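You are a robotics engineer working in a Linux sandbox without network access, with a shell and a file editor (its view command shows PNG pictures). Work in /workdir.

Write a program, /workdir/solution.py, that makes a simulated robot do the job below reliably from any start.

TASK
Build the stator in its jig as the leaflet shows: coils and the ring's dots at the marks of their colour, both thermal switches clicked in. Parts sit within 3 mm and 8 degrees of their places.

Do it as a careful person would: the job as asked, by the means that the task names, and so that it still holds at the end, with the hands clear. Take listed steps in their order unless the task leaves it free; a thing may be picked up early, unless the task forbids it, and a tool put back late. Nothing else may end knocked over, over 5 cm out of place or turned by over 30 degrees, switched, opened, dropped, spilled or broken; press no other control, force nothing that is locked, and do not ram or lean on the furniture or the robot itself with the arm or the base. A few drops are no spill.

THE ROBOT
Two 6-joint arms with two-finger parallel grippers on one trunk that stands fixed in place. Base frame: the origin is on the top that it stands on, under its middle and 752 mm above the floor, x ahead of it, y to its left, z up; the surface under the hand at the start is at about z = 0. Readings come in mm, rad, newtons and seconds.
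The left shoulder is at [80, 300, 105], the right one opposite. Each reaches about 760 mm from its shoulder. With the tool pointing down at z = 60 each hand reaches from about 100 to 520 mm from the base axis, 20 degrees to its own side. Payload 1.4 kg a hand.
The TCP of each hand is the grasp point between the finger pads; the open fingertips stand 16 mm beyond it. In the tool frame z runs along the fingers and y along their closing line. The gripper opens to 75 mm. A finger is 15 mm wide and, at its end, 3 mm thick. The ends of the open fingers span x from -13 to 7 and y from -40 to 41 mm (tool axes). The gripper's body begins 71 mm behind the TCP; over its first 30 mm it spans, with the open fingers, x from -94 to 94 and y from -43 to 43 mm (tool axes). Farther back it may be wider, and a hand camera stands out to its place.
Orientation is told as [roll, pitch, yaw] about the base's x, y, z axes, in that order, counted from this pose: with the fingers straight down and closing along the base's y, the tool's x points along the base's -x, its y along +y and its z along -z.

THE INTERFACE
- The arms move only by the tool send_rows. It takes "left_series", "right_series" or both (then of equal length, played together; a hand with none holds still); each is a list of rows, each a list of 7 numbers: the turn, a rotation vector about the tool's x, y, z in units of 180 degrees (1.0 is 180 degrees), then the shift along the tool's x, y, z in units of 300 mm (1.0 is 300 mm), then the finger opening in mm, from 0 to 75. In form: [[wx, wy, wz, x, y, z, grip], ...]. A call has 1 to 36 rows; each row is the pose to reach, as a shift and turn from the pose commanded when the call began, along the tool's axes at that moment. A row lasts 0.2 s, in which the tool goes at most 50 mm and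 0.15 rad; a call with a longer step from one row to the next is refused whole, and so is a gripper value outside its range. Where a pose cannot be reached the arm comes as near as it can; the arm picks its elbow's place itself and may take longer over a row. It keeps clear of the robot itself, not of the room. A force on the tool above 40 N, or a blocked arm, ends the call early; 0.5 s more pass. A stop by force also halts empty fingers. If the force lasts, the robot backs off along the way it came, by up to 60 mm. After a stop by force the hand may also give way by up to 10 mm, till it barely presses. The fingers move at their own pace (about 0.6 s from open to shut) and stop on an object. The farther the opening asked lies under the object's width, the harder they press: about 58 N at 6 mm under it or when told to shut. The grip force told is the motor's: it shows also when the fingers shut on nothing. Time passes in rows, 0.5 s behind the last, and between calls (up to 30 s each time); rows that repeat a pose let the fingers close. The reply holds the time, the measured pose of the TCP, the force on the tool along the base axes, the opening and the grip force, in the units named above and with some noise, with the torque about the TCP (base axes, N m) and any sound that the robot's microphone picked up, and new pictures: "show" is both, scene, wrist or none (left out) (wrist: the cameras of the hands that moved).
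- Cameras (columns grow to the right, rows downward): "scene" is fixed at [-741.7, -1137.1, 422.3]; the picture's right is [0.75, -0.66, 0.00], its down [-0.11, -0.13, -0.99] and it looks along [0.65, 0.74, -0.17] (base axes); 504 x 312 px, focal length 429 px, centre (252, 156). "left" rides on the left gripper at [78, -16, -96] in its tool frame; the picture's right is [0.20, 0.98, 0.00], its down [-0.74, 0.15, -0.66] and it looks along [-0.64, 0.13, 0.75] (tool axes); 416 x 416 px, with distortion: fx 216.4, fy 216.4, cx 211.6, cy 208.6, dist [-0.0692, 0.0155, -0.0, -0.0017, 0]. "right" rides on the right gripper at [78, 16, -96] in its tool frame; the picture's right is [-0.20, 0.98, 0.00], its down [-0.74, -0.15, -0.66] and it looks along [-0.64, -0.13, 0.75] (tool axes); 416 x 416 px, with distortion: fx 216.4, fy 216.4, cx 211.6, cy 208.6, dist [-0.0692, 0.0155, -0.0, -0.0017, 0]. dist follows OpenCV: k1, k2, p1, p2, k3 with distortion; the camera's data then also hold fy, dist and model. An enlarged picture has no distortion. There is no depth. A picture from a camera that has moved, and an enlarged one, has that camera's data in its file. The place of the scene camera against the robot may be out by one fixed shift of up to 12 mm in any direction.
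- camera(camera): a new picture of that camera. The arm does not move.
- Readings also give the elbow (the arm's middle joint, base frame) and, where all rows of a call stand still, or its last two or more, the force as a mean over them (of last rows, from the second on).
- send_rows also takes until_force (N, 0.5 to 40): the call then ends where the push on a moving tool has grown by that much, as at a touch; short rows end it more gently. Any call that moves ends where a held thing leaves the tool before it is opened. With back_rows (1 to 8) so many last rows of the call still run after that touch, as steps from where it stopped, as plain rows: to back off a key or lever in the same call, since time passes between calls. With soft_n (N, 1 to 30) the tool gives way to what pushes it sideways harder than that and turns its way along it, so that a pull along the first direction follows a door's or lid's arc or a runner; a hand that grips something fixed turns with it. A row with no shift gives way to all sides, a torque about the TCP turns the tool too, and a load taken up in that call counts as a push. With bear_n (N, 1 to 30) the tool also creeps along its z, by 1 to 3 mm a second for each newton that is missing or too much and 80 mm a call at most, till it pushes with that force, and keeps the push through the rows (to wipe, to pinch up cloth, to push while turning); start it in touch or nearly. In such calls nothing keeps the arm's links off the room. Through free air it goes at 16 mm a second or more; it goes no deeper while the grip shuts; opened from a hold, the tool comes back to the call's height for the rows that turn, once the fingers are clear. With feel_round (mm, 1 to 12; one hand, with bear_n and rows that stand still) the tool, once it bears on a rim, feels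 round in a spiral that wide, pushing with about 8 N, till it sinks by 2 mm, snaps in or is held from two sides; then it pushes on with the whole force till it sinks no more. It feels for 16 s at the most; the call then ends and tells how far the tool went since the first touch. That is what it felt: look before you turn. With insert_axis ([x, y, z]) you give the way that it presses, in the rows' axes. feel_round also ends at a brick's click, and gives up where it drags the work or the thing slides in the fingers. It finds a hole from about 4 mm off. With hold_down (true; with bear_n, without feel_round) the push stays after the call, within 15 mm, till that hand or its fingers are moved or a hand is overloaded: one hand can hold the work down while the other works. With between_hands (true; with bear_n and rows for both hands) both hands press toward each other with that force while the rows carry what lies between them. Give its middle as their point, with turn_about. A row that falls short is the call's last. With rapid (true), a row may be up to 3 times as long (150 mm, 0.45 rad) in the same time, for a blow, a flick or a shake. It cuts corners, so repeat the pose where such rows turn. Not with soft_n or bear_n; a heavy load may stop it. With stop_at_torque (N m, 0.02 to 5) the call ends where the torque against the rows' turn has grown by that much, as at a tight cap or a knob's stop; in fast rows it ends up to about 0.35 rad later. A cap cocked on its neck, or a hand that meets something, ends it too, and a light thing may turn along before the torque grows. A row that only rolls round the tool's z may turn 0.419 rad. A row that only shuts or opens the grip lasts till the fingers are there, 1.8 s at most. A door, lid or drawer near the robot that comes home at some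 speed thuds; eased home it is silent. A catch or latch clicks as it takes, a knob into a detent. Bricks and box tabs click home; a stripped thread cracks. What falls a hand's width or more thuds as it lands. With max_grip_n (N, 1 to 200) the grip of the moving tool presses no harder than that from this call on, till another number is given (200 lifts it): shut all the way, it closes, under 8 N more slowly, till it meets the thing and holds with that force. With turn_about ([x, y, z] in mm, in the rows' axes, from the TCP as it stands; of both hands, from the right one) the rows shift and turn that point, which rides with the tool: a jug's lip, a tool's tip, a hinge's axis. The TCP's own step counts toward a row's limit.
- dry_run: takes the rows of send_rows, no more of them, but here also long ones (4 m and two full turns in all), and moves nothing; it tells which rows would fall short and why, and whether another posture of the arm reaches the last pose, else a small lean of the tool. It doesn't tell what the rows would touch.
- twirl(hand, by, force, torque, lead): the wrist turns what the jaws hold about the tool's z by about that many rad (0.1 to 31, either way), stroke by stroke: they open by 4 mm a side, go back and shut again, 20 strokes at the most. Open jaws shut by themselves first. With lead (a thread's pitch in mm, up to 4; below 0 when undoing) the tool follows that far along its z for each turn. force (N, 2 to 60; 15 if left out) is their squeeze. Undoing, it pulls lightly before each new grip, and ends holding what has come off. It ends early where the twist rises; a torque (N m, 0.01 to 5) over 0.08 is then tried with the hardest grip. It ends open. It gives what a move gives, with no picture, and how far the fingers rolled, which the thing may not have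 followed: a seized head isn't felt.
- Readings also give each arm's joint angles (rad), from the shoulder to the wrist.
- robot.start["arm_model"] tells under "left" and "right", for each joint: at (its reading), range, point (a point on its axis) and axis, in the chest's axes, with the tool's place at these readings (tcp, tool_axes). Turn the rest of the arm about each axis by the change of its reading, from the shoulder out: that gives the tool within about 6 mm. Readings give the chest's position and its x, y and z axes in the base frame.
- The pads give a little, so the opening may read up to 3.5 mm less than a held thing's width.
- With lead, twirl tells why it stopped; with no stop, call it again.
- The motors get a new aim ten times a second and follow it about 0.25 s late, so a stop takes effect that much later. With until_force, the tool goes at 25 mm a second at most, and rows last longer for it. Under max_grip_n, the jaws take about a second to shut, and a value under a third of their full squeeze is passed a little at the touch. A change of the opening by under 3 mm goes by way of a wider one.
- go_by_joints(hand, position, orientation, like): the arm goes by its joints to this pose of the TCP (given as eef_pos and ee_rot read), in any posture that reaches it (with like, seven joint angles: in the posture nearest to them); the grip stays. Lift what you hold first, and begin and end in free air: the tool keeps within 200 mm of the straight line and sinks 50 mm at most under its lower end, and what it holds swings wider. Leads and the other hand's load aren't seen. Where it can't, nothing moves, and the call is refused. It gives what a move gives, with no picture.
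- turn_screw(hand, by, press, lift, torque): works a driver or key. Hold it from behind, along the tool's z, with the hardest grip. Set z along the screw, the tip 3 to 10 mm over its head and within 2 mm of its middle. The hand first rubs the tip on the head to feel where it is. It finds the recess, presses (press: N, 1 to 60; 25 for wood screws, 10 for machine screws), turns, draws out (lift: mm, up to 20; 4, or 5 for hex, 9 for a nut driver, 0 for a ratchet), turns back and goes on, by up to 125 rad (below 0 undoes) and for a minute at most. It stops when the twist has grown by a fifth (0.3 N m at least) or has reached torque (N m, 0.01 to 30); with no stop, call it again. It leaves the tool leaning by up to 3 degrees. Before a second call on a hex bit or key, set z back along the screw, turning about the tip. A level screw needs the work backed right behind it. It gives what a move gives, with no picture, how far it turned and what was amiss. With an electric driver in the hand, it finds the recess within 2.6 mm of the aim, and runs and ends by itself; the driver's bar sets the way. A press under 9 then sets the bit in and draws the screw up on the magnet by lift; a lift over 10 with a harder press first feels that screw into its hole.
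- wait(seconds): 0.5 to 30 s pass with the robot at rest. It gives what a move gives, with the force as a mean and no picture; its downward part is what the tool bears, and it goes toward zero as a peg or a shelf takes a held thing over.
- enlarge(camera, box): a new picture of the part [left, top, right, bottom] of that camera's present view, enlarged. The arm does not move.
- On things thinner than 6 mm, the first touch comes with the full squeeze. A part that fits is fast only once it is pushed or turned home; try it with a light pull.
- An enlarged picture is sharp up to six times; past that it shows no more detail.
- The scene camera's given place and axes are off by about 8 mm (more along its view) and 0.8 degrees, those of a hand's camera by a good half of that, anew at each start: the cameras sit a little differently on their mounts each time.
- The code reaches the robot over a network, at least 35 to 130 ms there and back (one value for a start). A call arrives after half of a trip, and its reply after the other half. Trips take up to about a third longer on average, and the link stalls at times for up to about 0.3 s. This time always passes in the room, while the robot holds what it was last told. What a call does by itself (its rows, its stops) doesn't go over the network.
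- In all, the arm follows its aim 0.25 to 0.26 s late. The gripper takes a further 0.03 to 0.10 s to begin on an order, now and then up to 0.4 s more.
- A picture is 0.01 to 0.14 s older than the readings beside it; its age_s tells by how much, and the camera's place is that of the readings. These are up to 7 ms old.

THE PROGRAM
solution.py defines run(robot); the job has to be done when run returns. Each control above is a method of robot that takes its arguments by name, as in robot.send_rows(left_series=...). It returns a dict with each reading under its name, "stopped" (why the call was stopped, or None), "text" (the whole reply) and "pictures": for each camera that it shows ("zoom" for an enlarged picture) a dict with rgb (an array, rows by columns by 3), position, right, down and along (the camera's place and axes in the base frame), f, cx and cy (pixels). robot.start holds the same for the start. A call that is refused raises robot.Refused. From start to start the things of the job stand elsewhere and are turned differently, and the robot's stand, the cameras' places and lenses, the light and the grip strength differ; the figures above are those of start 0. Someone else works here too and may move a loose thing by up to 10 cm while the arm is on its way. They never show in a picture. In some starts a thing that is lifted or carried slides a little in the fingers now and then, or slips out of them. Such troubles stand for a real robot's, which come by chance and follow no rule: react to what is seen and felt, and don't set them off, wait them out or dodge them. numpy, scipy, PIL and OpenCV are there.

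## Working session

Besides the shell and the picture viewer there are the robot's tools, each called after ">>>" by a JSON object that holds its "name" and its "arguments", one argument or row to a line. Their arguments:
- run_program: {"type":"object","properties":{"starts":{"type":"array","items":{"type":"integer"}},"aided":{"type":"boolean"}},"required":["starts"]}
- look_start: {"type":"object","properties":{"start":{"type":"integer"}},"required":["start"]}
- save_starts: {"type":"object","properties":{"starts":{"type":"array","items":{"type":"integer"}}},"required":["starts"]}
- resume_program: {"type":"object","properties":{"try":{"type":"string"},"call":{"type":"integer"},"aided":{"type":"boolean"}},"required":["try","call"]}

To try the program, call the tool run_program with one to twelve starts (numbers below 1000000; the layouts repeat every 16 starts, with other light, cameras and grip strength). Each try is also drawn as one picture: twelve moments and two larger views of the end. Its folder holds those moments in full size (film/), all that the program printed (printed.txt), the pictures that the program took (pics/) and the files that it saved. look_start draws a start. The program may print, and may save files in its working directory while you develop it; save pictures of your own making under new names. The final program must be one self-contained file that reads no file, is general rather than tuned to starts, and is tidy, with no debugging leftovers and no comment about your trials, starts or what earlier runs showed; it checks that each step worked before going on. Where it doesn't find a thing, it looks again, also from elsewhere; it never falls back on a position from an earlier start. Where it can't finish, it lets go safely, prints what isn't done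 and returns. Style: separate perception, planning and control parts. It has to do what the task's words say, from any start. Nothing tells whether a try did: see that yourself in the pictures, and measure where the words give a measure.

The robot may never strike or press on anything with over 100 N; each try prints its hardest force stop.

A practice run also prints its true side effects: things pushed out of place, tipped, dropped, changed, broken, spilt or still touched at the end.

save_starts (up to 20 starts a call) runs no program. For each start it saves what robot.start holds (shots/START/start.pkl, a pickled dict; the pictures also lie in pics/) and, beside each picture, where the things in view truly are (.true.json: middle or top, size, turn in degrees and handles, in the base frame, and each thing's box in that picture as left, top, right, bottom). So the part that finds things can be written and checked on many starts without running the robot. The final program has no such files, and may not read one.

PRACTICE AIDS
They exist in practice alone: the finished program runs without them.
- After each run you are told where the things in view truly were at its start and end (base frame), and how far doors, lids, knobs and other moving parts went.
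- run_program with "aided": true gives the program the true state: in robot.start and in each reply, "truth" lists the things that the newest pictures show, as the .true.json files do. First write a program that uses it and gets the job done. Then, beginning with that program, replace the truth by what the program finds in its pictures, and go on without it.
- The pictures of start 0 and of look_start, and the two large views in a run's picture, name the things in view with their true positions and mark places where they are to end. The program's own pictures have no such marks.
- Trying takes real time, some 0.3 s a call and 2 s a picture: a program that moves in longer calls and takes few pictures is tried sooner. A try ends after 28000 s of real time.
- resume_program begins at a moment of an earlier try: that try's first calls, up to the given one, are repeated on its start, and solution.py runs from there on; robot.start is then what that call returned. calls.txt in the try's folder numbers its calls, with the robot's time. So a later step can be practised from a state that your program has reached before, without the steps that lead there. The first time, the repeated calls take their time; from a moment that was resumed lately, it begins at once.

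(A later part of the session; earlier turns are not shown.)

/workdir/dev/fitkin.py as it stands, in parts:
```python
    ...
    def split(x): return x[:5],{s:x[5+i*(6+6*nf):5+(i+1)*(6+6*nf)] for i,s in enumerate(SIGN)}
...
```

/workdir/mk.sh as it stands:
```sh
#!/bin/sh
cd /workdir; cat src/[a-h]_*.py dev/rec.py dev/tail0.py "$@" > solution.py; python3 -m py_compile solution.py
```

```bash
cd /workdir && cat src/e_planning.py | sed -n 1,300p
```

```text
# ======================================================================================
# Planning
# ======================================================================================

WANTED = {'yoke': 1, 'red': 2, 'yellow': 2, 'blue': 2, 'wedge': 6, 'ring': 1, 'switch': 2}  # in the leaflet's order
JOINT_MARGIN = 0.035
LEAST_ELBOW = 0.55  # leaves some millimetres of reach for corrections
PARKING_RADIUS = 185
WORK_RADIUS = 610  # round the jig; nothing is looked for farther out
REGRIP_COST = 2.0
PAD = np.array([1.0, 0.0, FINGERTIP - 6])  # the point between the pads that a grip is built round
BACKING_OUT = shift(z=-55)  # the tool's way from under a part that topples


class Grip:
    """A pose of the tool in a part's frame, the part's width there, and how little it is liked."""

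    def __init__(self, tool, width, cost, is_sideways):
        self.tool, self.width, self.cost, self.is_sideways = tool, width, cost, is_sideways
        self.key = width, *np.round(apply(tool, PAD) / 8), *np.round(2 * tool[:3, 1:3].ravel())  # the same for like grips


def top_grips(point, directions, width, cost=0.0):
    """Grips on a standing part; a direction (degrees) runs across the line along which the fingers close."""
    return [Grip(shift(*point) @ turn(Z, direction * DEG) @ turn(Y, -pitch * DEG) @ frame(DOWN) @ shift(*-PAD), width, cost, False)
            for direction in directions for pitch in (0, 10, -10, 20, -20, 30, -30, 40, -40, 50, 60)]


def side_grips(point, direction, width, depth, pitches, cost=0.5):
    """Grips on a lying part, with the fingertips reaching so deep past its axis; pitches count from that axis."""
    grips = []
    for half, sign, pitch in itertools.product((0, 180), (1, -1), np.array(pitches) * DEG):
        back = 6 * np.sin(pitch) + 5.7 * abs(np.cos(pitch)) - depth
        pose = shift(*point) @ turn(Z, (direction + half) * DEG) @ shift(-sign * back) @ turn(Y, -sign * pitch)
        grips.append(Grip(pose @ frame(DOWN) @ shift(*-PAD), width, cost, True))
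    return grips


def flank_grips(point, across, closing, width, depth, step=7, cost=0.5):
    """Like side_grips at many pitches, for fingers that come from either end of one axis and close along another."""
    pose = frame(np.c_[across, closing, np.cross(across, closing)], point)
    return [Grip(pose @ grip.tool, width, cost, True) for grip in side_grips((0, 0, 0), 0, width, depth, range(48, 133, step))]


def box_grips(body):
    """Grips from all sides, and at all places along it, on a part that is shaped like a box."""
    halves, grips = np.ptp(body.corners, axis=0) / 2, []
    for order in map(list, itertools.permutations(range(3))):
        (deep, wide, long), (across, closing, along) = halves[order], np.eye(3)[order]
        for step in np.linspace(5 - long, long - 5, int(long / 5.5)) if long > 11 else [0]:
            grips += flank_grips(body.centre + step * along, across, closing, 2 * wide, min(deep - 0.7, 10 - deep))
    return grips


COLLAR_GRIPS = [Grip(turn(X, np.pi) @ turn(Z, direction * DEG) @ shift(-1, 0, 2.7) @ turn(Y, 46 * DEG) @ frame(DOWN) @ shift(*-PAD), 37, 0, True)
                for direction in range(0, 360, 15)]  # on the ring as it lies upside down
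OVERTURN = -60 * DEG  # the pitch of the hand at which the ring, held so, stands on its rim and leans over


class Sort:
    """How one sort of part is handled.

    symmetry: in how many turns about its axis it looks the same.
    weight, push: in N; push is what seats it.
    rim: how far above its seat it meets the rim of its hole.
    toe, slack, lean: the point that goes in first, how far aside it is set down, and the tilt (degrees) that lowers it.
    snug: the force (N) with which it is then drawn into the corner at its toe.
    rests: for each side that it can rest on, that side's direction and the cost of setting it down so.
    last_resorts: grips that only serve to get it out of an awkward place.
    """

    def __init__(self, body, symmetry, weight, push, rim, grips, rests=(((0, 0, -1), 0),), last_resorts=(),
                 toe=(0, 0, 0), slack=(0, 0), lean=(0, 0), snug=0):
        self.body, self.symmetry, self.weight, self.push, self.rim, self.snug = body, symmetry, weight, push, rim, snug
        self.toe, self.slack, self.lean = np.array(toe, float), np.array(slack, float), np.array(lean) * DEG
        self.all_grips, self.last_resorts, self.rests = grips, list(last_resorts), []
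        for down, cost in rests:
            pose = frame(tipped(down, -Z)) @ shift(*-body.centre)
            self.rests.append((shift(z=-lowest([(body, pose)])) @ pose, cost))

    def grips(self):
        return [grip for grip in self.all_grips if gap(hand_bulk(grip.tool, grip.width + 1.5), [(self.body, np.eye(4))], 1) > -1]

    def resting_poses(self, index, step):
        """Poses on the bench at the origin, on one of its sides, in turns that lie a step (degrees) apart."""
        period = 360 if index else 360 / self.symmetry
        return [turn(Z, angle * DEG) @ self.rests[index][0] for angle in np.arange(0, period, step)]

    def entry(self, side):
        """The toe on one side (1 or -1), and the pose from the seat in which the part is set on the rim."""
        toe = self.toe * (1, side, 1)
        return toe, shift(*self.slack * (1, side), self.rim) @ turn(X, -side * self.lean[1], toe) @ turn(Y, self.lean[0], toe)


RIGHTING, LEVEL = (45, 50, 55, 60, 65, 70), (80, 90, 105, 120)  # pitches that can stand a part up, and others
COIL_FLANKS = [((14.3, 0, 23), X, Y, 12.4, 2.3), ((14.3, 0, 23), X, Z, 27.7, 2.3),  # the dovetail
               ((10.4, 0, 23), X, Y, 36.4, 6), ((5, 11, 23), Y, Z, 46, 3.5), ((5, -11, 23), Y, Z, 46, 3.5)]  # the winding
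SORTS = {
    'yoke': Sort(YOKE, 6, weight=6.5, push=4, rim=11, toe=(40, 0, 0), slack=(-4, 0), lean=(2.5, 0), snug=6,
                 grips=[grip for k in range(6) for side in (1, -1)
                        for grip in top_grips(turned(np.array([45.5, 8 * side, 20]), 60 * k), [60 * k - 90 * side], 11)]),
    'coil': Sort(COILS['red'], 1, weight=1.0, push=5, rim=28, toe=(17.4, 6.2, 9.4), slack=(-1.7, -0.8), lean=(0, 2),
                 grips=top_grips((0, 0, 56), (0, 180), 12) + top_grips((0, 0, 56), (90, 270), 18, 1)
                 + side_grips((0, 0, 56.5), 0, 12, 6, RIGHTING + LEVEL) + side_grips((0, 0, 56.5), 90, 18, 2, RIGHTING + LEVEL)
                 + side_grips((4.2, 0, 25), 90, 26.4, 2, (60, 70) + LEVEL)
                 + [grip for flank in COIL_FLANKS for grip in flank_grips(*flank, step=14, cost=4)],
                 rests=(((0, 0, -1), 0), ((-1, 0, 0), 0), ((-.48, .877, 0), 0), ((-.48, -.877, 0), 0), ((1, 0, 0), 1))),
    'wedge': Sort(WEDGE, 2, weight=0.1, push=5, rim=58,
                  grips=[grip for x in (-8.5, 8.5) for grip in top_grips((x, 0, 55.5), (0, 180), 4.6)]
                  + side_grips((0, 0, 50), 90, 24.2, 6, (58, 62) + RIGHTING)
                  + side_grips((0, 0, 54), 90, 24.2, 1.7, RIGHTING + LEVEL, 2) + side_grips((0, 0, 29), 90, 24.2, 1.7, (70, 90, 110), 2)
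                  + side_grips((0, 0, 52), 0, 4.6, 0, RIGHTING + LEVEL),
                  rests=(((0, 0, -1), 8), ((0, 1, 0), 0), ((1, 0, 0), 2)), last_resorts=box_grips(WEDGE)),
    'ring': Sort(ring_body(COLOURS * 2), 2, weight=0.6, push=5, rim=6,
                 grips=[grip for y in (-28, 28) for directions, width in (((0, 180), 14.8), ((90, 270), 22.8))
                        for grip in top_grips((0, y, 24.3), directions, width)],
                 rests=(((0, 0, -1), 0), ((0, 0, 1), np.inf)), last_resorts=COLLAR_GRIPS),
    'switch': Sort(SWITCH, 2, weight=0.1, push=20, rim=7.3, toe=(7.9, 3.95, 0), slack=(-2, -1.8), lean=(5, 7),
                   grips=top_grips((0, 0, 21), (0, 180), 7.9) + top_grips((0, 0, 21), (90, 270), 15.8, 3)
                   + [grip for direction, width, depth in ((90, 15.8, 3.2), (0, 7.9, 4))
                      for z, pitches in ((19, RIGHTING + LEVEL), (4.5, (125, 130, 135)))
                      for grip in side_grips((0, 0, z), direction, width, depth, pitches)],
                   rests=(((0, 0, -1), 0), ((0, 1, 0), 0), ((1, 0, 0), 0), ((0, 0, 1), np.inf)), last_resorts=box_grips(SWITCH))}


def sort_of(kind):
    return SORTS['coil' if kind in COLOURS else kind]


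class Part:
    """A loose thing, or one that is seated in the jig."""

    def __init__(self, kind, body, pose):
        self.kind, self.sort, self.body, self.pose = kind, sort_of(kind), body, pose
        self.seated = self.confirmed = self.clicked = False
        self.tolls = {}  # added costs of the ways of holding it that have failed
        self.information = None  # how well the views of the present approach fix its pose

    @property
    def centre(self):
        return apply(self.pose, self.body.centre)

    @property
    def rests_level(self):
        return max(self.pose[2, :3] @ rest[2, :3] for rest, _ in self.sort.rests) > np.cos(2 * DEG)

    @property
    def twins(self):
        """Its pose, never below the bench; for the yoke also the like pose that brings another of its sides to the toe."""
        pose = shift(z=max(0, -lowest([(self.body, self.pose)]))) @ self.pose
        return [pose] + [pose @ turn(Z, 60 * DEG)] * (self.kind == 'yoke')


class Load:
    """A part in the fingers; slip is how it has moved from the planned grip, as a motion about the pads."""

    def __init__(self, part, grip, slip):
        self.part, self.grip, self.slip = part, grip, slip
        self.parkings = 0  # how often it has been tried to set it down

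    @property
    def pose(self):
        return shift(*PAD) @ self.slip @ shift(*-PAD) @ inverse(self.grip.tool)


class Bench:
    """What is known to stand on the bench."""

    def __init__(self):
        self.jig = self.marks = self.rack = self.leaflet = None
        self.parts = []
        self.losses = []  # (kind, point) of the parts that have gone astray
        self.clutter = []  # (body, pose) of things that are no parts

    def fixed(self):
        jig = None if self.jig is None else (jig_body(self.marks), self.jig)
        return [entry for entry in (jig, self.rack) if entry] + self.clutter

    def low_things(self, *without):
        return self.fixed() + [(part.body, part.pose) for part in self.parts if part not in without]

    def parking(self, side):
        """The bearing at which an idle arm waits: ahead, and turned away from the jig."""
        toward = -90 * DEG if self.jig is None else SIDES[side] * bearing_to(side, self.jig[:3, 3])
        return SIDES[side] * np.clip(toward + 65 * DEG, 12 * DEG, 45 * DEG)

    def tall_things(self, side):
        """What an arm has to pass round: the mast, the other arm and the leaflet."""
        other = 'left' if side == 'right' else 'right'
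        parked = shift(*shoulder(other)[:2]) @ turn(Z, self.parking(other))
        return [(MAST, np.eye(4)), (PARKED_ARM, parked)] + [self.leaflet] * bool(self.leaflet)

    def ceiling(self, *without):
        """The height above which hand and load pass over all but the tall things."""
        return max([66.0] + [highest([entry]) for entry in self.low_things(*without)]) + 12

    def is_over_jig(self, point):
        return apart(point, self.jig[:3, 3]) < 110

    def is_in_bounds(self, hand):
        """Whether a hand stays over the work area, and high up at its border, where other things stand."""
        if self.jig is None:
            return True
        out = np.hypot(*apply(inverse(self.jig), np.vstack([apply(pose, body.corners) for body, pose in hand]))[:, :2].T).max()
        return out < WORK_RADIUS + (40 if lowest(hand) > 112 else -120)

    def strike_off(self, part):
        """Forgets a part that is no longer where it was believed to be."""
        self.parts.remove(part)
        self.losses.append((part.kind, part.centre))

    def missing(self):
        return {kind for kind, count in WANTED.items() if sum(part.kind == kind for part in self.parts) < count}

    def loose(self, kind):
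        return [part for part in self.parts if part.kind == kind and not part.seated]

    def seated(self, kind):
        return [part for part in self.parts if part.kind == kind and part.seated]

    def guide(self, kind):
        """The seated part that gives a kind of part its place."""
        return None if kind == 'yoke' else next(iter(self.seated('ring' if kind == 'switch' else 'yoke')), None)

    def seats(self, kind):
        """The free places of a kind of part, with the turns in which it fits."""
        if kind == 'yoke':
            return [self.jig @ shift(z=9) @ turn(Z, 120 * k * DEG) for k in range(3)]  # the toe between two blocks
        if self.guide(kind) is None:
            return []
        guide, halves = self.guide(kind).pose, (np.eye(4), turn(Z, np.pi))
        foot = guide @ shift(z=-9) @ turn(Z, -round(heading(inverse(self.jig) @ guide) / (60 * DEG)) * 60 * DEG)
        slots = [foot @ turn(Z, 60 * k * DEG) for k in range(6)]
        if kind in COLOURS:
            seats = [slot @ shift(28) for slot, colour in zip(slots, self.marks) if colour == kind]
        elif kind == 'wedge':
            seats = [slot @ turn(Z, 30 * DEG) @ shift(31.5) @ half for slot in slots for half in halves]
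        elif kind == 'ring':
            seats = [foot @ shift(z=52) @ half for half in halves]
        else:
            seats = [guide @ end @ shift(0, 28, 16) @ half for end in halves for half in halves]
        return [seat for seat in seats if all(apart(seat[:3, 3], part.pose[:3, 3]) > 10 for part in self.seated(kind))]


# ---- Postures and routes ----

def reach(model, tool, lean=0.0, about=np.zeros(3), margin=JOINT_MARGIN):
    """Joints for a tool pose, leaning outward about a point of the tool if need be; None if there are none."""
    across = np.cross(unit((tool[:3, 3] - shoulder(model.side)) * (1, 1, 0)), Z)
    for angle in np.arange(0, lean + 1e-6, 2 * DEG):
        joints = model.joints(turn(across, angle, apply(tool, about)) @ tool)
        if room(joints) > margin:
            return joints
    return None


def drawn_back(tool, distance, is_slanted=False):
    """The tool moved as nearly upward as it can go with a part between its open fingers, or half way toward its own axis."""
    return shift(*distance * unit(Z - tool[2, 1] * tool[:3, 1] - is_slanted * tool[:3, 2])) @ tool


def bearing_to(side, point):
    return np.arctan2(*(point - shoulder(side))[1::-1])


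def looking_at(model, point, distance, bearing, slope, roll=0.0, rise=0.36):
    """The tool pose whose camera sees a point in the clear upper part of its picture."""
    rotation = spin(Z, bearing) @ spin(Y, -slope) @ spin(Z, roll) @ DOWN
    camera = frame(rotation) @ model.mount
    return frame(rotation, point - apply(camera, distance * unit(np.array([0, -rise, 1]))))


def is_roomy(model, bench, joints, margin=8.0):
    """Whether the open hand stands above the low things and clear of the tall ones and of the robot."""
    if room(joints) < JOINT_MARGIN or self_gap(joints, 75) < 12:
        return False
    hand = hand_bulk(model.tool(joints), 75)
    return (lowest(hand) > bench.ceiling() + margin - 12 and bench.is_in_bounds(hand)
            and gap(hand, bench.tall_things(model.side), margin + 10) >= margin + 10)


def overlook(model, bearing, radius, roll=0.0):
    """Joints from which the camera looks over the bench."""
    position = shoulder(model.side) * (1, 1, 0) + spin(Z, bearing) @ (radius, 0, 150)
    return reach(model, frame(spin(Z, bearing + roll) @ DOWN, position), 30 * DEG)


def viewpoints(model, bench, point, distance, offsets=(0, 0.8, -0.8, 1.6, -1.6)):
    """Joints from which the camera sees a point from above, each from another side."""
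    for offset in offsets:
        for rise, slope, share in itertools.product((0.36, 0.7, 0.1), (0, 0.2, 0.4, 0.6, 0.8), (1, 0.8, 1.25)):
            tool = looking_at(model, point, share * distance, bearing_to(model.side, point) + offset, slope, rise=rise)
            joints = model.joints(tool)
            if is_roomy(model, bench, joints):
                yield joints
                break


def calibration_poses(model, bench, count):
```

```bash
cd /workdir && sed -n 301,562p src/e_planning.py; cat dev/show.py dev/lint.py dev/x8.py dev/tail0.py; ls runs/050_start212 runs/050_start212/pics | head -40; ls runs/050_start212/film
```

```text
    """Joints with the jig in view that tell the most about the arm's errors, in a short round."""
    random, centre, options = np.random.default_rng(0), bench.jig[:3, 3], []
    for _ in range(1500):
        tool = looking_at(model, centre, random.uniform(200, 380), bearing_to(model.side, centre) + random.uniform(-1.5, 1.5),
                          random.uniform(-0.2, 0.6), random.uniform(-1.6, 1.6))
        joints = model.joints(shift(*random.uniform(-20, 20, 2)) @ tool)
        if len(options) < 120 and room(joints) > 0.08 and is_roomy(model, bench, joints, 35):
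            eye = unit(model.camera(joints)[:3, 3] - centre)
            if eye[2] > 0.6:
                slope = model.sensitivity(joints, 0.0, centre) * model.SPREAD
                options.append((joints, slope / np.array([.3, .3, .3, .0015, .0015, .0015])[:, None]))
    information, chosen = np.eye(len(model.SPREAD)), []
    while options and len(chosen) < count:
        gains = [np.linalg.slogdet(information + slope.T @ slope)[1] for _, slope in options]
        joints, slope = options.pop(int(np.argmax(gains)))
        information += slope.T @ slope
        chosen.append(joints)
    return chosen[:1] + sorted(chosen[1:], key=lambda joints: joints[5])


def route(model, bench, start, goal, opening, load=None):
    """Joint waypoints from start to goal that pass over the low things and round the tall ones, or None."""
    def bulk(joints):
        tool = model.tool(joints)
        return hand_bulk(tool, opening) + ([(load.part.body, tool @ load.pose)] if load else [])

    def raised(joints, extra=0.0):
        steps = [joints]
        for _ in range(12):
            missing = ceiling + extra - lowest(bulk(steps[-1]))
            if missing < 1:
                break
            tool = shift(z=min(missing + 1, 25)) @ model.tool(steps[-1])
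            inward = unit((shoulder(model.side) - tool[:3, 3]) * (1, 1, 0))
            pivot, least = load.pose[:3, 3] if load else PAD, min(8, self_gap(steps[-1], opening))
            options = (reach(model, shift(*pull * inward) @ tool, 20 * DEG, pivot) for pull in (0, 4, -4, 10, -10, 20, -20))
            steps.append(next((joints for joints in options if joints is not None and self_gap(joints, opening) >= least), steps[-1]))
        return steps

    @functools.cache
    def is_free(first, second):
        a, b = nodes[first], nodes[second]
        for joints in np.linspace(a, b, int(abs(b - a).max() / 0.06) + 3)[1:-1]:
            scene = bulk(joints)
            spare = 12 * min(1, abs(joints - a).max() / 0.3, abs(joints - b).max() / 0.3)  # the ends may lie nearer
            if lowest(scene) < floor or self_gap(joints, opening) < spare + nearest or gap(scene, tall, 13) < spare:
                return False
        return True

    ceiling, tall = bench.ceiling(load and load.part), bench.tall_things(model.side)
    up, down = raised(start), raised(goal)[::-1]
    nodes = [up[-1], down[0]]
    floor = min(ceiling - 6, *(lowest(bulk(joints)) - 3 for joints in nodes))
    nearest = min(0, *(self_gap(joints, opening) - 2 for joints in nodes))
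    if is_free(0, 1):
        return up[1:] + down
    bearings = -SIDES[model.side] * np.linspace(start[0], goal[0], 3)
    bearings = [*bearings, bearings.min() - 0.4, bearings.max() + 0.4]
    rolls = {round(SIDES[model.side] * joints[5], 2) for joints in (start, goal, 0 * goal)}
    detours = [overlook(model, *station) for station in itertools.product(bearings, (150, 200, 290, 380), rolls)]
    detours = [joints for joints in detours if joints is not None and bench.is_in_bounds(hand_bulk(model.tool(joints), opening))]
    nodes += [raised(joints, 25)[-1] for joints in nodes + detours if self_gap(joints, opening) > nearest]
    lengths = np.array([[0.3 + np.linalg.norm(a - b) for a in nodes] for b in nodes])
    while True:
        distances, previous = dijkstra(lengths, indices=1, return_predecessors=True)
        if np.isinf(distances[0]):
            return None
        path = [0]
        while path[-1] != 1:
            path.append(previous[path[-1]])
        blocked = next((edge for edge in itertools.pairwise(path) if not is_free(*sorted(edge))), None)
        if blocked is None:
            return up[1:] + [nodes[index] for index in path[1:-1]] + down
        lengths[blocked] = lengths[blocked[::-1]] = np.inf


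# ---- Choosing grips and carries ----

def posture_cost(model, tool, opening, lean=10 * DEG):
    """Cost of bringing the tool to a pose, by its tilt, its view, and how near the arm comes to its limits.

    lean: how far the tool may lean on its way there.
    """
    tilt = np.arccos(np.clip(-tool[2, 2], -1, 1)) / DEG
    if tilt > 72 or apart(tool[:3, 3], shoulder(model.side)) > 760 or lowest(hand_bulk(tool, opening)) < 0:
        return np.inf
    cost = tilt / 40 + (tilt / 42) ** 2 + 2 * max(0, (tool @ model.mount)[2, 2] + 0.45)
    for pose, allowed in ((tool, 0), (drawn_back(tool, 30), lean)):
        joints = reach(model, pose, allowed, PAD)
        if joints is None or joints[2] < LEAST_ELBOW or (spare := self_gap(joints, opening)) < 2:
            return np.inf
        cost += 0.05 / room(joints) + (7 / spare) ** 2 + 0.1 / np.tan(min(joints[2] - STRAIGHT_ELBOW, 1.5)) ** 2
    return cost


def clearance_cost(bench, side, others, tool, opening):
    """Cost of the open hand's nearness to other things; only the fingertips may come right down to the bench."""
    hand = hand_bulk(tool, opening)
    least = min(gap(hand, others, 6), gap(hand, bench.tall_things(side), 12) - 6, lowest(hand[2:]) - 1)
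    if abs(tool[2, 1]) > 0.15:
        least = gap(hand_bulk(drawn_back(tool, 25), opening), others, least)
    return np.inf if least < 0.5 else 3 / least - 0.5


def widest_opening(bench, part, tool, width):
    """How far the fingers can open round a part without coming near another thing."""
    others = bench.low_things(part)
    hands = ((spare, hand_scene(tool, width + spare)) for spare in (20, 16, 12, 9, 7))
    return width + next((spare for spare, hand in hands if gap(hand, others, 2) >= 2 and lowest(hand) > -1), 5)


class Stand:
    """A pose that a part is taken from or brought to, with the cost of each way (arm and grip) of holding it there."""

    def __init__(self, models, bench, part, pose, others, toll=0.0, is_seat=False):
        self.bench, self.part, self.pose, self.others, self.is_seat = bench, part, pose, others, is_seat
        self.spare = 4 if is_seat else 10
        self.ways = list(itertools.product(models, part.sort.grips))
        self.costs = np.array([posture_cost(models[side], pose @ grip.tool, grip.width + self.spare, 0 if is_seat else 10 * DEG)
                               + (grip.cost + toll) / 2 + 5 * (is_seat and grip.is_sideways) for side, grip in self.ways])
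        self.lifts = {}  # for the ways whose clearance has been reckoned: how far above this pose the part is let go

    def reckon_clearance(self, way):
        side, grip = self.ways[way]
        lifts = [lift for lift in (0, 10, 20, 30) if lift == 0 or self.is_seat and grip.is_sideways and lift < self.part.sort.rim - 15]
        cost, self.lifts[way] = min((lift / 10 + clearance_cost(self.bench, side, self.others, shift(z=lift) @ self.pose @ grip.tool,
                                                                grip.width + self.spare), lift) for lift in lifts)
        self.costs[way] += cost


class Move:
    """One carry, to a seat or to a place on the bench; its cost covers all carries up to the seat."""

    def __init__(self, cost, start, way, goal):
        self.cost, self.part, self.start, self.goal = cost, start.part, start.pose, goal.pose
        self.side, self.grip = start.ways[way]
        self.is_final, self.lift = goal.is_seat, goal.lifts[way]


def cheapest_move(starts, seats, stops=()):
    """The first carry of the cheapest chain from one of some starts, by way of stops on the bench, to a seat; or None."""
    goals = [*seats, *stops]
    while True:
        table = np.array([goal.costs for goal in goals])
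        onward = np.r_[np.zeros(len(seats)), np.full(len(stops), np.inf)]
        for _ in range(3 if stops else 0):
            onward[len(seats):] = (table + (table + onward[:, None]).min(0)).min(1)[len(seats):] + REGRIP_COST
        by_way = (table + onward[:, None]).min(0)
        stand = min(starts, key=lambda start: (start.costs + by_way).min())
        cost, carries = (stand.costs + by_way).min(), []
        if np.isinf(cost):
            return None
        while not stand.is_seat:
            way = (stand.costs + by_way).argmin()
            carries.append((stand, way, goals[(table[:, way] + onward).argmin()]))
            stand = carries[-1][2]
        unsure = [(stand, way) for start, way, goal in carries for stand in (start, goal) if way not in stand.lifts]
        if not unsure:
            return Move(cost, *carries[0])
        unsure[0][0].reckon_clearance(unsure[0][1])


def free_places(bench, part):
    """Places on the bench where a part can be set down, well apart, those near the jig first."""
    clearing = Body([(prism(circle(part.body.radius + 22, 12), 0, 60), 'bench', 0)])
    others = bench.low_things() + bench.tall_things('left') + bench.tall_things('right')
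    grid = itertools.product(np.arange(140, 560, 20), np.arange(-440, 441, 20))
    chosen = []
    for place in sorted(grid, key=lambda place: apart(place, bench.jig[:3, 3])):
        if all(apart(place, other) > 90 for other in chosen) and gap([(clearing, shift(*place))], others, 1) >= 1:
            chosen.append(place)
            yield shift(*place)


def next_move(models, bench, kind):
    """The next carry for a kind of part: into a seat if that can be done well, else by way of the bench."""
    parts = [part for part in bench.loose(kind) if bench.is_over_jig(part.centre)] or bench.loose(kind)
    starts = [Stand(models, bench, part, pose, bench.low_things(part)) for part in parts for pose in part.twins]
    for start in starts:
        start.costs += [start.part.tolls.get((side, grip.key), 0) for side, grip in start.ways]
    seats = [Stand(models, bench, parts[0], pose, bench.low_things(*parts), is_seat=True) for pose in bench.seats(kind)]
    if len(starts) == len(seats) == 2:  # the first of a pair should leave the second a seat that it can take
        plans = [[cheapest_move([start], [seat]) for start, seat in zip(starts, order)] for order in (seats, seats[::-1])]
        moves = min(plans, key=lambda plan: sum(move.cost if move else 20 for move in plan))
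        move = min(filter(None, moves), key=lambda move: move.cost, default=None)
    else:
        move = cheapest_move(starts, seats)
    if move and move.cost < 7:
        return move
    sort, stops, places = parts[0].sort, [], list(itertools.islice(free_places(bench, parts[0]), 10))
    rounds = [(place, [0]) for place in places] + [(place, range(1, len(sort.rests))) for place in places]
    for count, (place, sides) in enumerate(rounds):
        stops += [Stand(models, bench, parts[0], place @ pose, bench.low_things(), sort.rests[index][1])
                  for index in sides if sort.rests[index][1] < np.inf for pose in sort.resting_poses(index, 45)]
        move = cheapest_move(starts, seats, stops)
        if move and move.cost < 7 + count:
            break
    return move


def rescue(models, bench, part):
    """For a part that no usual grip gets at: an arm, a grip and a skew of the hand that do; or None."""
    others, pose, options = bench.low_things(part), part.twins[0], []
    for side, grip, angle in itertools.product(models, part.sort.grips + part.sort.last_resorts, (0, 11, -11, 22, -22)):
        skewed = inverse(pose @ grip.tool) @ turn(Z, angle * DEG, apply(pose @ grip.tool, PAD)) @ pose @ grip.tool
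        cost = posture_cost(models[side], pose @ grip.tool @ skewed, grip.width + 10) + abs(angle) / 10 + part.tolls.get((side, grip.key), 0)
        options += [(cost, side, grip, skewed)] * bool(cost < np.inf)
    best, least = None, np.inf
    for cost, side, grip, skewed in sorted(options, key=lambda option: option[0]):
        if cost < least and (cost := cost + clearance_cost(bench, side, others, pose @ grip.tool @ skewed, grip.width + 10)) < least:
            best, least = (side, grip, skewed), cost
    return best


def eased(goal, load):
    """A pose on the bench, tipped a little if the hand would else meet the bench before the part does."""
    hinge, options = (goal @ inverse(load.pose))[:3, 1], []
    for angle in sorted(np.arange(-12, 12.1, 1.5) * DEG, key=abs):
        pose = turn(hinge, angle, apply(goal, load.part.body.centre)) @ goal
        pose = shift(z=-lowest([(load.part.body, pose)])) @ pose
        options.append((min(4, lowest(hand_bulk(pose @ inverse(load.pose), load.grip.width + 10)[2:])), pose))
    return max(options, key=lambda option: option[0])[1]


def parking_pose(model, bench, load):
    """Where and how a part in the fingers can be set on the bench, or None; at a pinch, in a pose from which it topples."""
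    def toppling(tool):
        tool = shift(*-apply(tool @ load.pose, part.body.centre)) @ tool
        pose = eased(tool @ load.pose, load)
        return shift(z=max(0, -lowest(hand_scene(pose @ inverse(load.pose), 0)))) @ pose

    part, opening = load.part, load.grip.width + 10
    poses = [(toll + 3 * bool(index), rest, [np.eye(4)]) for index, (rest, toll) in enumerate(part.sort.rests)]
    poses.append((15, toppling(turn(Y, OVERTURN * (load.grip in COLLAR_GRIPS)) @ frame(DOWN)), [np.eye(4), BACKING_OUT]))
    for place in itertools.islice(free_places(bench, part), 20):
        options = []
        for (toll, pose, steps), angle in itertools.product(poses, range(0, 360, 30)):
            goal = place @ turn(Z, angle * DEG) @ pose
            tools = [goal @ inverse(load.pose) @ step for step in steps]
            options.append((toll + max(posture_cost(model, tool, opening) for tool in tools), goal, tools))
        for cost, goal, tools in sorted(options, key=lambda option: option[0]):
            if cost < np.inf and all(clearance_cost(bench, model.side, bench.low_things(part), tool, opening) < 2 for tool in tools):
                return goal
    return None


def free_fall(bench, tool, load):
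    """How far a hand with a load can sink before either meets something."""
    for depth in itertools.count(0, 2):
        scene = hand_bulk(shift(z=-depth) @ tool, load.grip.width) + [(load.part.body, shift(z=-depth) @ tool @ load.pose)]
        if gap(scene, bench.low_things(load.part), lowest(scene)) < 2:
            return depth


def pressing_way(models, bench, part):
    """The arm and the grip in whose pose a seated part is best pressed down."""
    stand = Stand(models, bench, part, part.pose, bench.low_things(part), is_seat=True)
    while (way := stand.costs.argmin()) not in stand.lifts:
        stand.reckon_clearance(way)
    return stand.ways[way]


exec(open('/workdir/dev/sl.py').read())
run=sys.argv[1];calls=eval(sys.argv[2]);cols=int(sys.argv[3]) if len(sys.argv)>3 else 3;ims=[]
for name,n,a,k,r in records('/workdir/runs/'+run):
    if n in calls and name in('fit_edges','search_edges'):
        picture,origin,movers,others=a[0][0] if name=='fit_edges' else a[0]
        try: ims.append(ov(picture,[(b,origin@r[0]@p) for b,p in movers]+others,len(movers),'%d %.2f'%(n,r[-1])))
        except Exception as e: ims.append(np.clip(picture.rgb[:400,:400,::-1],0,255).astype(np.uint8))
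mont(ims[:12],'/workdir/pics/m.png',cols,float(sys.argv[4]) if len(sys.argv)>4 else 1)
import ast,re,builtins,collections
s=open('/workdir/solution.py').read();t=ast.parse(s)
words=collections.Counter(re.findall(r'[A-Za-z_]\w*',s))
defined=set(dir(builtins))
for n in ast.walk(t):
    if isinstance(n,(ast.FunctionDef,ast.ClassDef)):
        defined.add(n.name)
        if words[n.name]<2 and not n.name.startswith('__') and n.name!='run': print('unused def',n.name)
    if isinstance(n,ast.Name) and isinstance(n.ctx,ast.Store):
        defined.add(n.id)
        if words[n.id]<2: print('unused name',n.id)
    if isinstance(n,ast.arg): defined.add(n.arg)
    if isinstance(n,ast.ExceptHandler) and n.name: defined.add(n.name)
    if isinstance(n,ast.alias):
        nm=(n.asname or n.name).split('.')[0];defined.add(nm)
        if words[nm]<2: print('unused import',nm)
    if isinstance(n,ast.Attribute) and isinstance(n.ctx,ast.Store):
        if not any(isinstance(m,ast.Attribute) and m.attr==n.attr and isinstance(m.ctx,ast.Load) for m in ast.walk(t)): print('attr never read',n.attr)
for n in ast.walk(t):
    if isinstance(n,ast.Name) and n.id not in defined: print('undefined',n.id,n.lineno)
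    if isinstance(n,ast.FunctionDef):
        st={m.id for m in ast.walk(n) if isinstance(m,ast.Name) and isinstance(m.ctx,ast.Store)}|{a.arg for a in n.args.args}
        ld={m.id for m in ast.walk(n) if isinstance(m,ast.Name) and isinstance(m.ctx,ast.Load)}
        for x in st-ld-{'_','self'}: print('unused local',n.name,x)
for i,l in enumerate(s.split('\n'),1):
    if len(l)>140: print('long',i,len(l))
    if 'print(' in l: print(i,l.strip())
import traceback
build=run
def run(robot):
    robot=Log(robot)
    for n in ('locate','locate_rack','search_edges','fit_edges','locate_anyhow','locate_over_seat'): record(n,lambda:robot.n)
    try: build(robot)
    except Exception as e:
        print(traceback.format_exc());_print('CRASH',robot.n,repr(e)[:200])
    _print(open('out.txt').read().strip().split('\n')[-1][:100])
import pickle, time, os, sys
np.set_printoptions(precision=2,suppress=True,linewidth=200)
class Log:
    def __init__(s,robot): s.r=robot; s.start=robot.start; s.log=[]; s.Refused=robot.Refused; s.n=0
    def __getattr__(s,n):
        def f(**k):
            s.n+=1; r=getattr(s.r,n)(**k); extra=[l for l in r['text'].split('\n') if not l.startswith(('t:','left','right','chest','hardest','stops so')) or 'out of reach' in l] if n in('send_rows','go_by_joints','wait') else []
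            if extra: print('TEXT',s.n,extra,[q for q in r if q not in s.start and 'joints allow' not in q])
            return r
        return f
_fit=fit_edges;DBG=[]
def overlay(picture,scene,count,text=''):
    im=np.clip(picture.rgb[...,::-1]*1.2,0,255).astype(np.uint8).copy()
    if count:
        for u in visible_edges(picture,scene,count)[1]: cv2.circle(im,tuple((u*16).round().astype(int).tolist()),11,(0,255,0),-1,cv2.LINE_AA,4)
    cv2.putText(im,text,(3,14),0,0.5,(0,255,255),1)
    return im
def dump(cell,name):
    b=cell.bench
    S=dict(busy=cell.busy,jig=b.jig,marks=b.marks,rack=b.rack and b.rack[1],leaflet=b.leaflet and (b.leaflet[0].corners,b.leaflet[1]),
      parts=[{k:v for k,v in p.__dict__.items() if k not in('body','sort')} for p in b.parts],losses=b.losses,
      loads={s:a.load and (b.parts.index(a.load.part),a.load.grip.__dict__,a.load.slip) for s,a in cell.arms.items()},
      arms={s:({k:v for k,v in a.__dict__.items() if k not in('robot','model','reply','load','pressed')},a.model.__dict__,{k:v for k,v in a.reply.items() if k!='pictures'}) for s,a in cell.arms.items()})
    pickle.dump(S,open(name,'wb'))
def restore(robot,name):
    S=pickle.load(open(name,'rb'));cell=Cell.__new__(Cell);b=cell.bench=Bench();cell.arms={};cell.busy=S.get('busy',set(SIDES))
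    b.losses=S.get('losses',[]);b.jig,b.marks=S['jig'],S['marks'];b.rack=None if S['rack'] is None else (RACK,S['rack'])
    b.leaflet=S['leaflet'] and (Body([(S['leaflet'][0],'white',0)]),S['leaflet'][1])
    for d in S['parts']:
        p=Part(d['kind'],cell.body_of(d['kind']),d['pose']);p.__dict__.update(d);b.parts.append(p)
    for s,(d,m,r) in S['arms'].items():
        a=cell.arms[s]=Arm.__new__(Arm);a.pressed=None;a.trim,a.arrivals=np.array([-.1,0,-.27,-.1,0,-.1])*DEG*(1 if s=='left' else np.array([0,0,1,0,0,0])),5;a.__dict__.update(d);a.robot=robot;a.reply=r;a.model=ArmModel.__new__(ArmModel);a.model.__dict__.update(m)
        l=S.get('loads',{}).get(s);a.load=l and Load(b.parts[l[0]],Grip(**{k:v for k,v in l[1].items() if k!='key'}),l[2] if l[2].ndim==2 else from_twist(l[2]))
    return cell
_print=print
def print(*a):
    with open('out.txt','a') as f: _print(*[round(float(x),2) if isinstance(x,(float,np.floating)) else x for x in a],file=f)
def tw(p): return to_twist(p)*(1,1,1,57.3,57.3,57.3)
ARRIVALS=[]

def CHECKPOINT(cell,tag):
    n=cell.arms['left'].robot.n;dump(cell,'state%d.pkl'%n);print('#',n,tag,round(time.process_time()),round(time.time()-T0));pickle.dump(ARRIVALS,open('arrivals.pkl','wb'))
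T0=time.time()

def MISHAP(cell,kind,f):
    n=cell.arms['left'].robot.n;dump(cell,'state%d.pkl'%n);_print(n,kind,str(f)[:90],[(s[0],a.tool[:3,3].round()) for s,a in cell.arms.items() if s in cell.busy])
    global _BAD;_BAD=_BAD+1 if 'nowhere' in str(f) or 'no way' in str(f) else _BAD
    if _BAD>2: raise SystemError('dev abort')
_BAD=0
runs/050_start212:
arrivals.pkl
calls.txt
film
film.png
out.txt
pics
printed.txt
rec.pkl
solution.py
state113.pkl
state138.pkl
state164.pkl
state191.pkl
state222.pkl
state251.pkl
state301.pkl
state313.pkl
state386.pkl
state419.pkl
state431.pkl
state464.pkl
state491.pkl
state517.pkl
state549.pkl
state576.pkl
state605.pkl
state633.pkl
state659.pkl
state661.pkl
state663.pkl
state665.pkl

runs/050_start212/pics:
000_left.json
000_left.png
000_right.json
000_right.png
000_scene.json
000_scene.png
00_0s.png
01_35s.png
02_86s.png
03_131s.png
04_226s.png
05_334s.png
06_536s.png
07_760s.png
08_937s.png
09_1101s.png
10_1365s.png
11_1531s.png
```

```bash
cd /workdir && ls runs/050_start212/pics | tail -8; ls runs/050_start212/pics | wc -l; cat > dev/last.py <<'E'
import sys,glob,cv2,numpy as np
ims=[]
for d in sorted(glob.glob('/workdir/runs/'+sys.argv[1]+'_start*')):
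    fs=sorted(glob.glob(d+'/pics/*zoom*.png'))
    k=int(sys.argv[2]) if len(sys.argv)>2 else -2
    if len(fs)<abs(k): continue
    im=cv2.resize(cv2.imread(fs[k]),(400,400));cv2.putText(im,d.split('/')[-1]+' '+fs[k].split('/')[-1][:4],(3,16),0,.55,(0,255,255),1);ims.append(im)
while len(ims)%4: ims.append(np.zeros((400,400,3),np.uint8))
cv2.imwrite('/workdir/pics/m.png',np.vstack([np.hstack(ims[i:i+4]) for i in range(0,len(ims),4)]))
E
python3 dev/last.py 050
```

```text
723_zoom.json
723_zoom.png
724_zoom.json
724_zoom.png
725_zoom.json
725_zoom.png
726_zoom.json
726_zoom.png
522
```

View /workdir/pics/m.png

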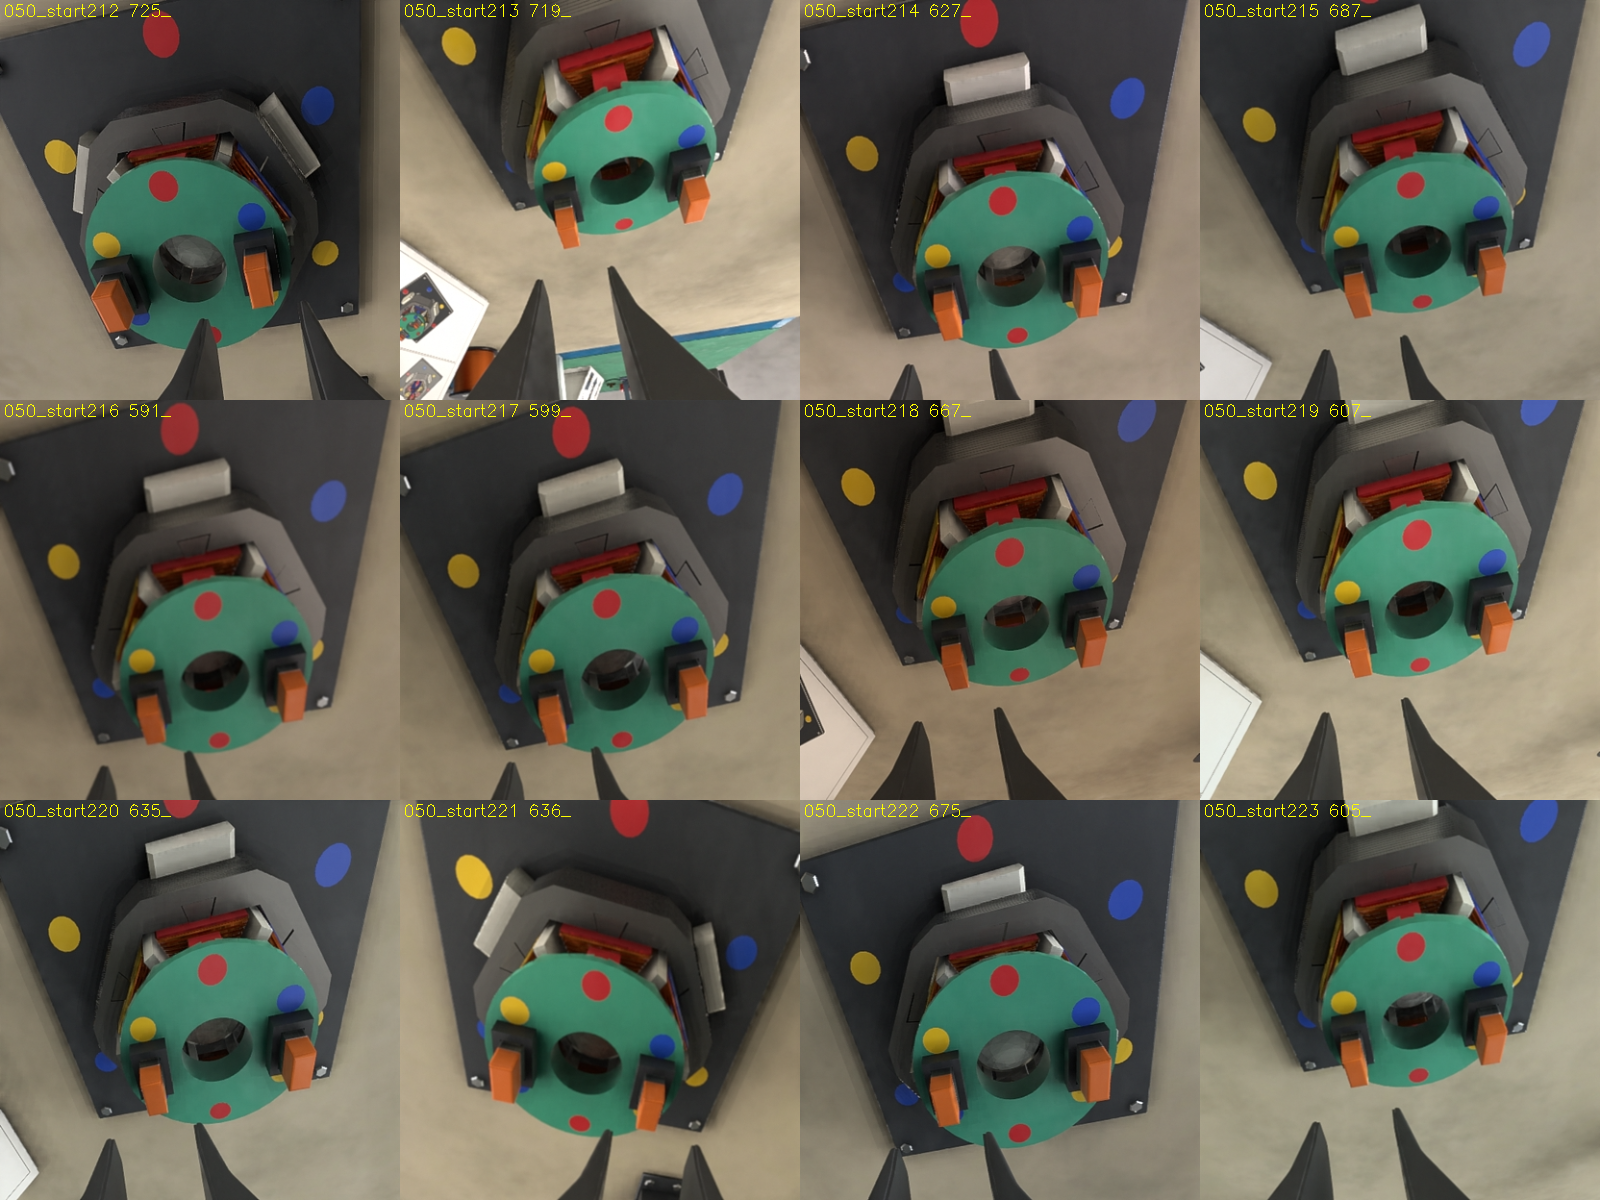

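```bash
cd /workdir && diff -r src src_050 && ./mk.sh dev/x8.py && cmp solution.py runs/050_start212/solution.py
```

```text
(no output)
```

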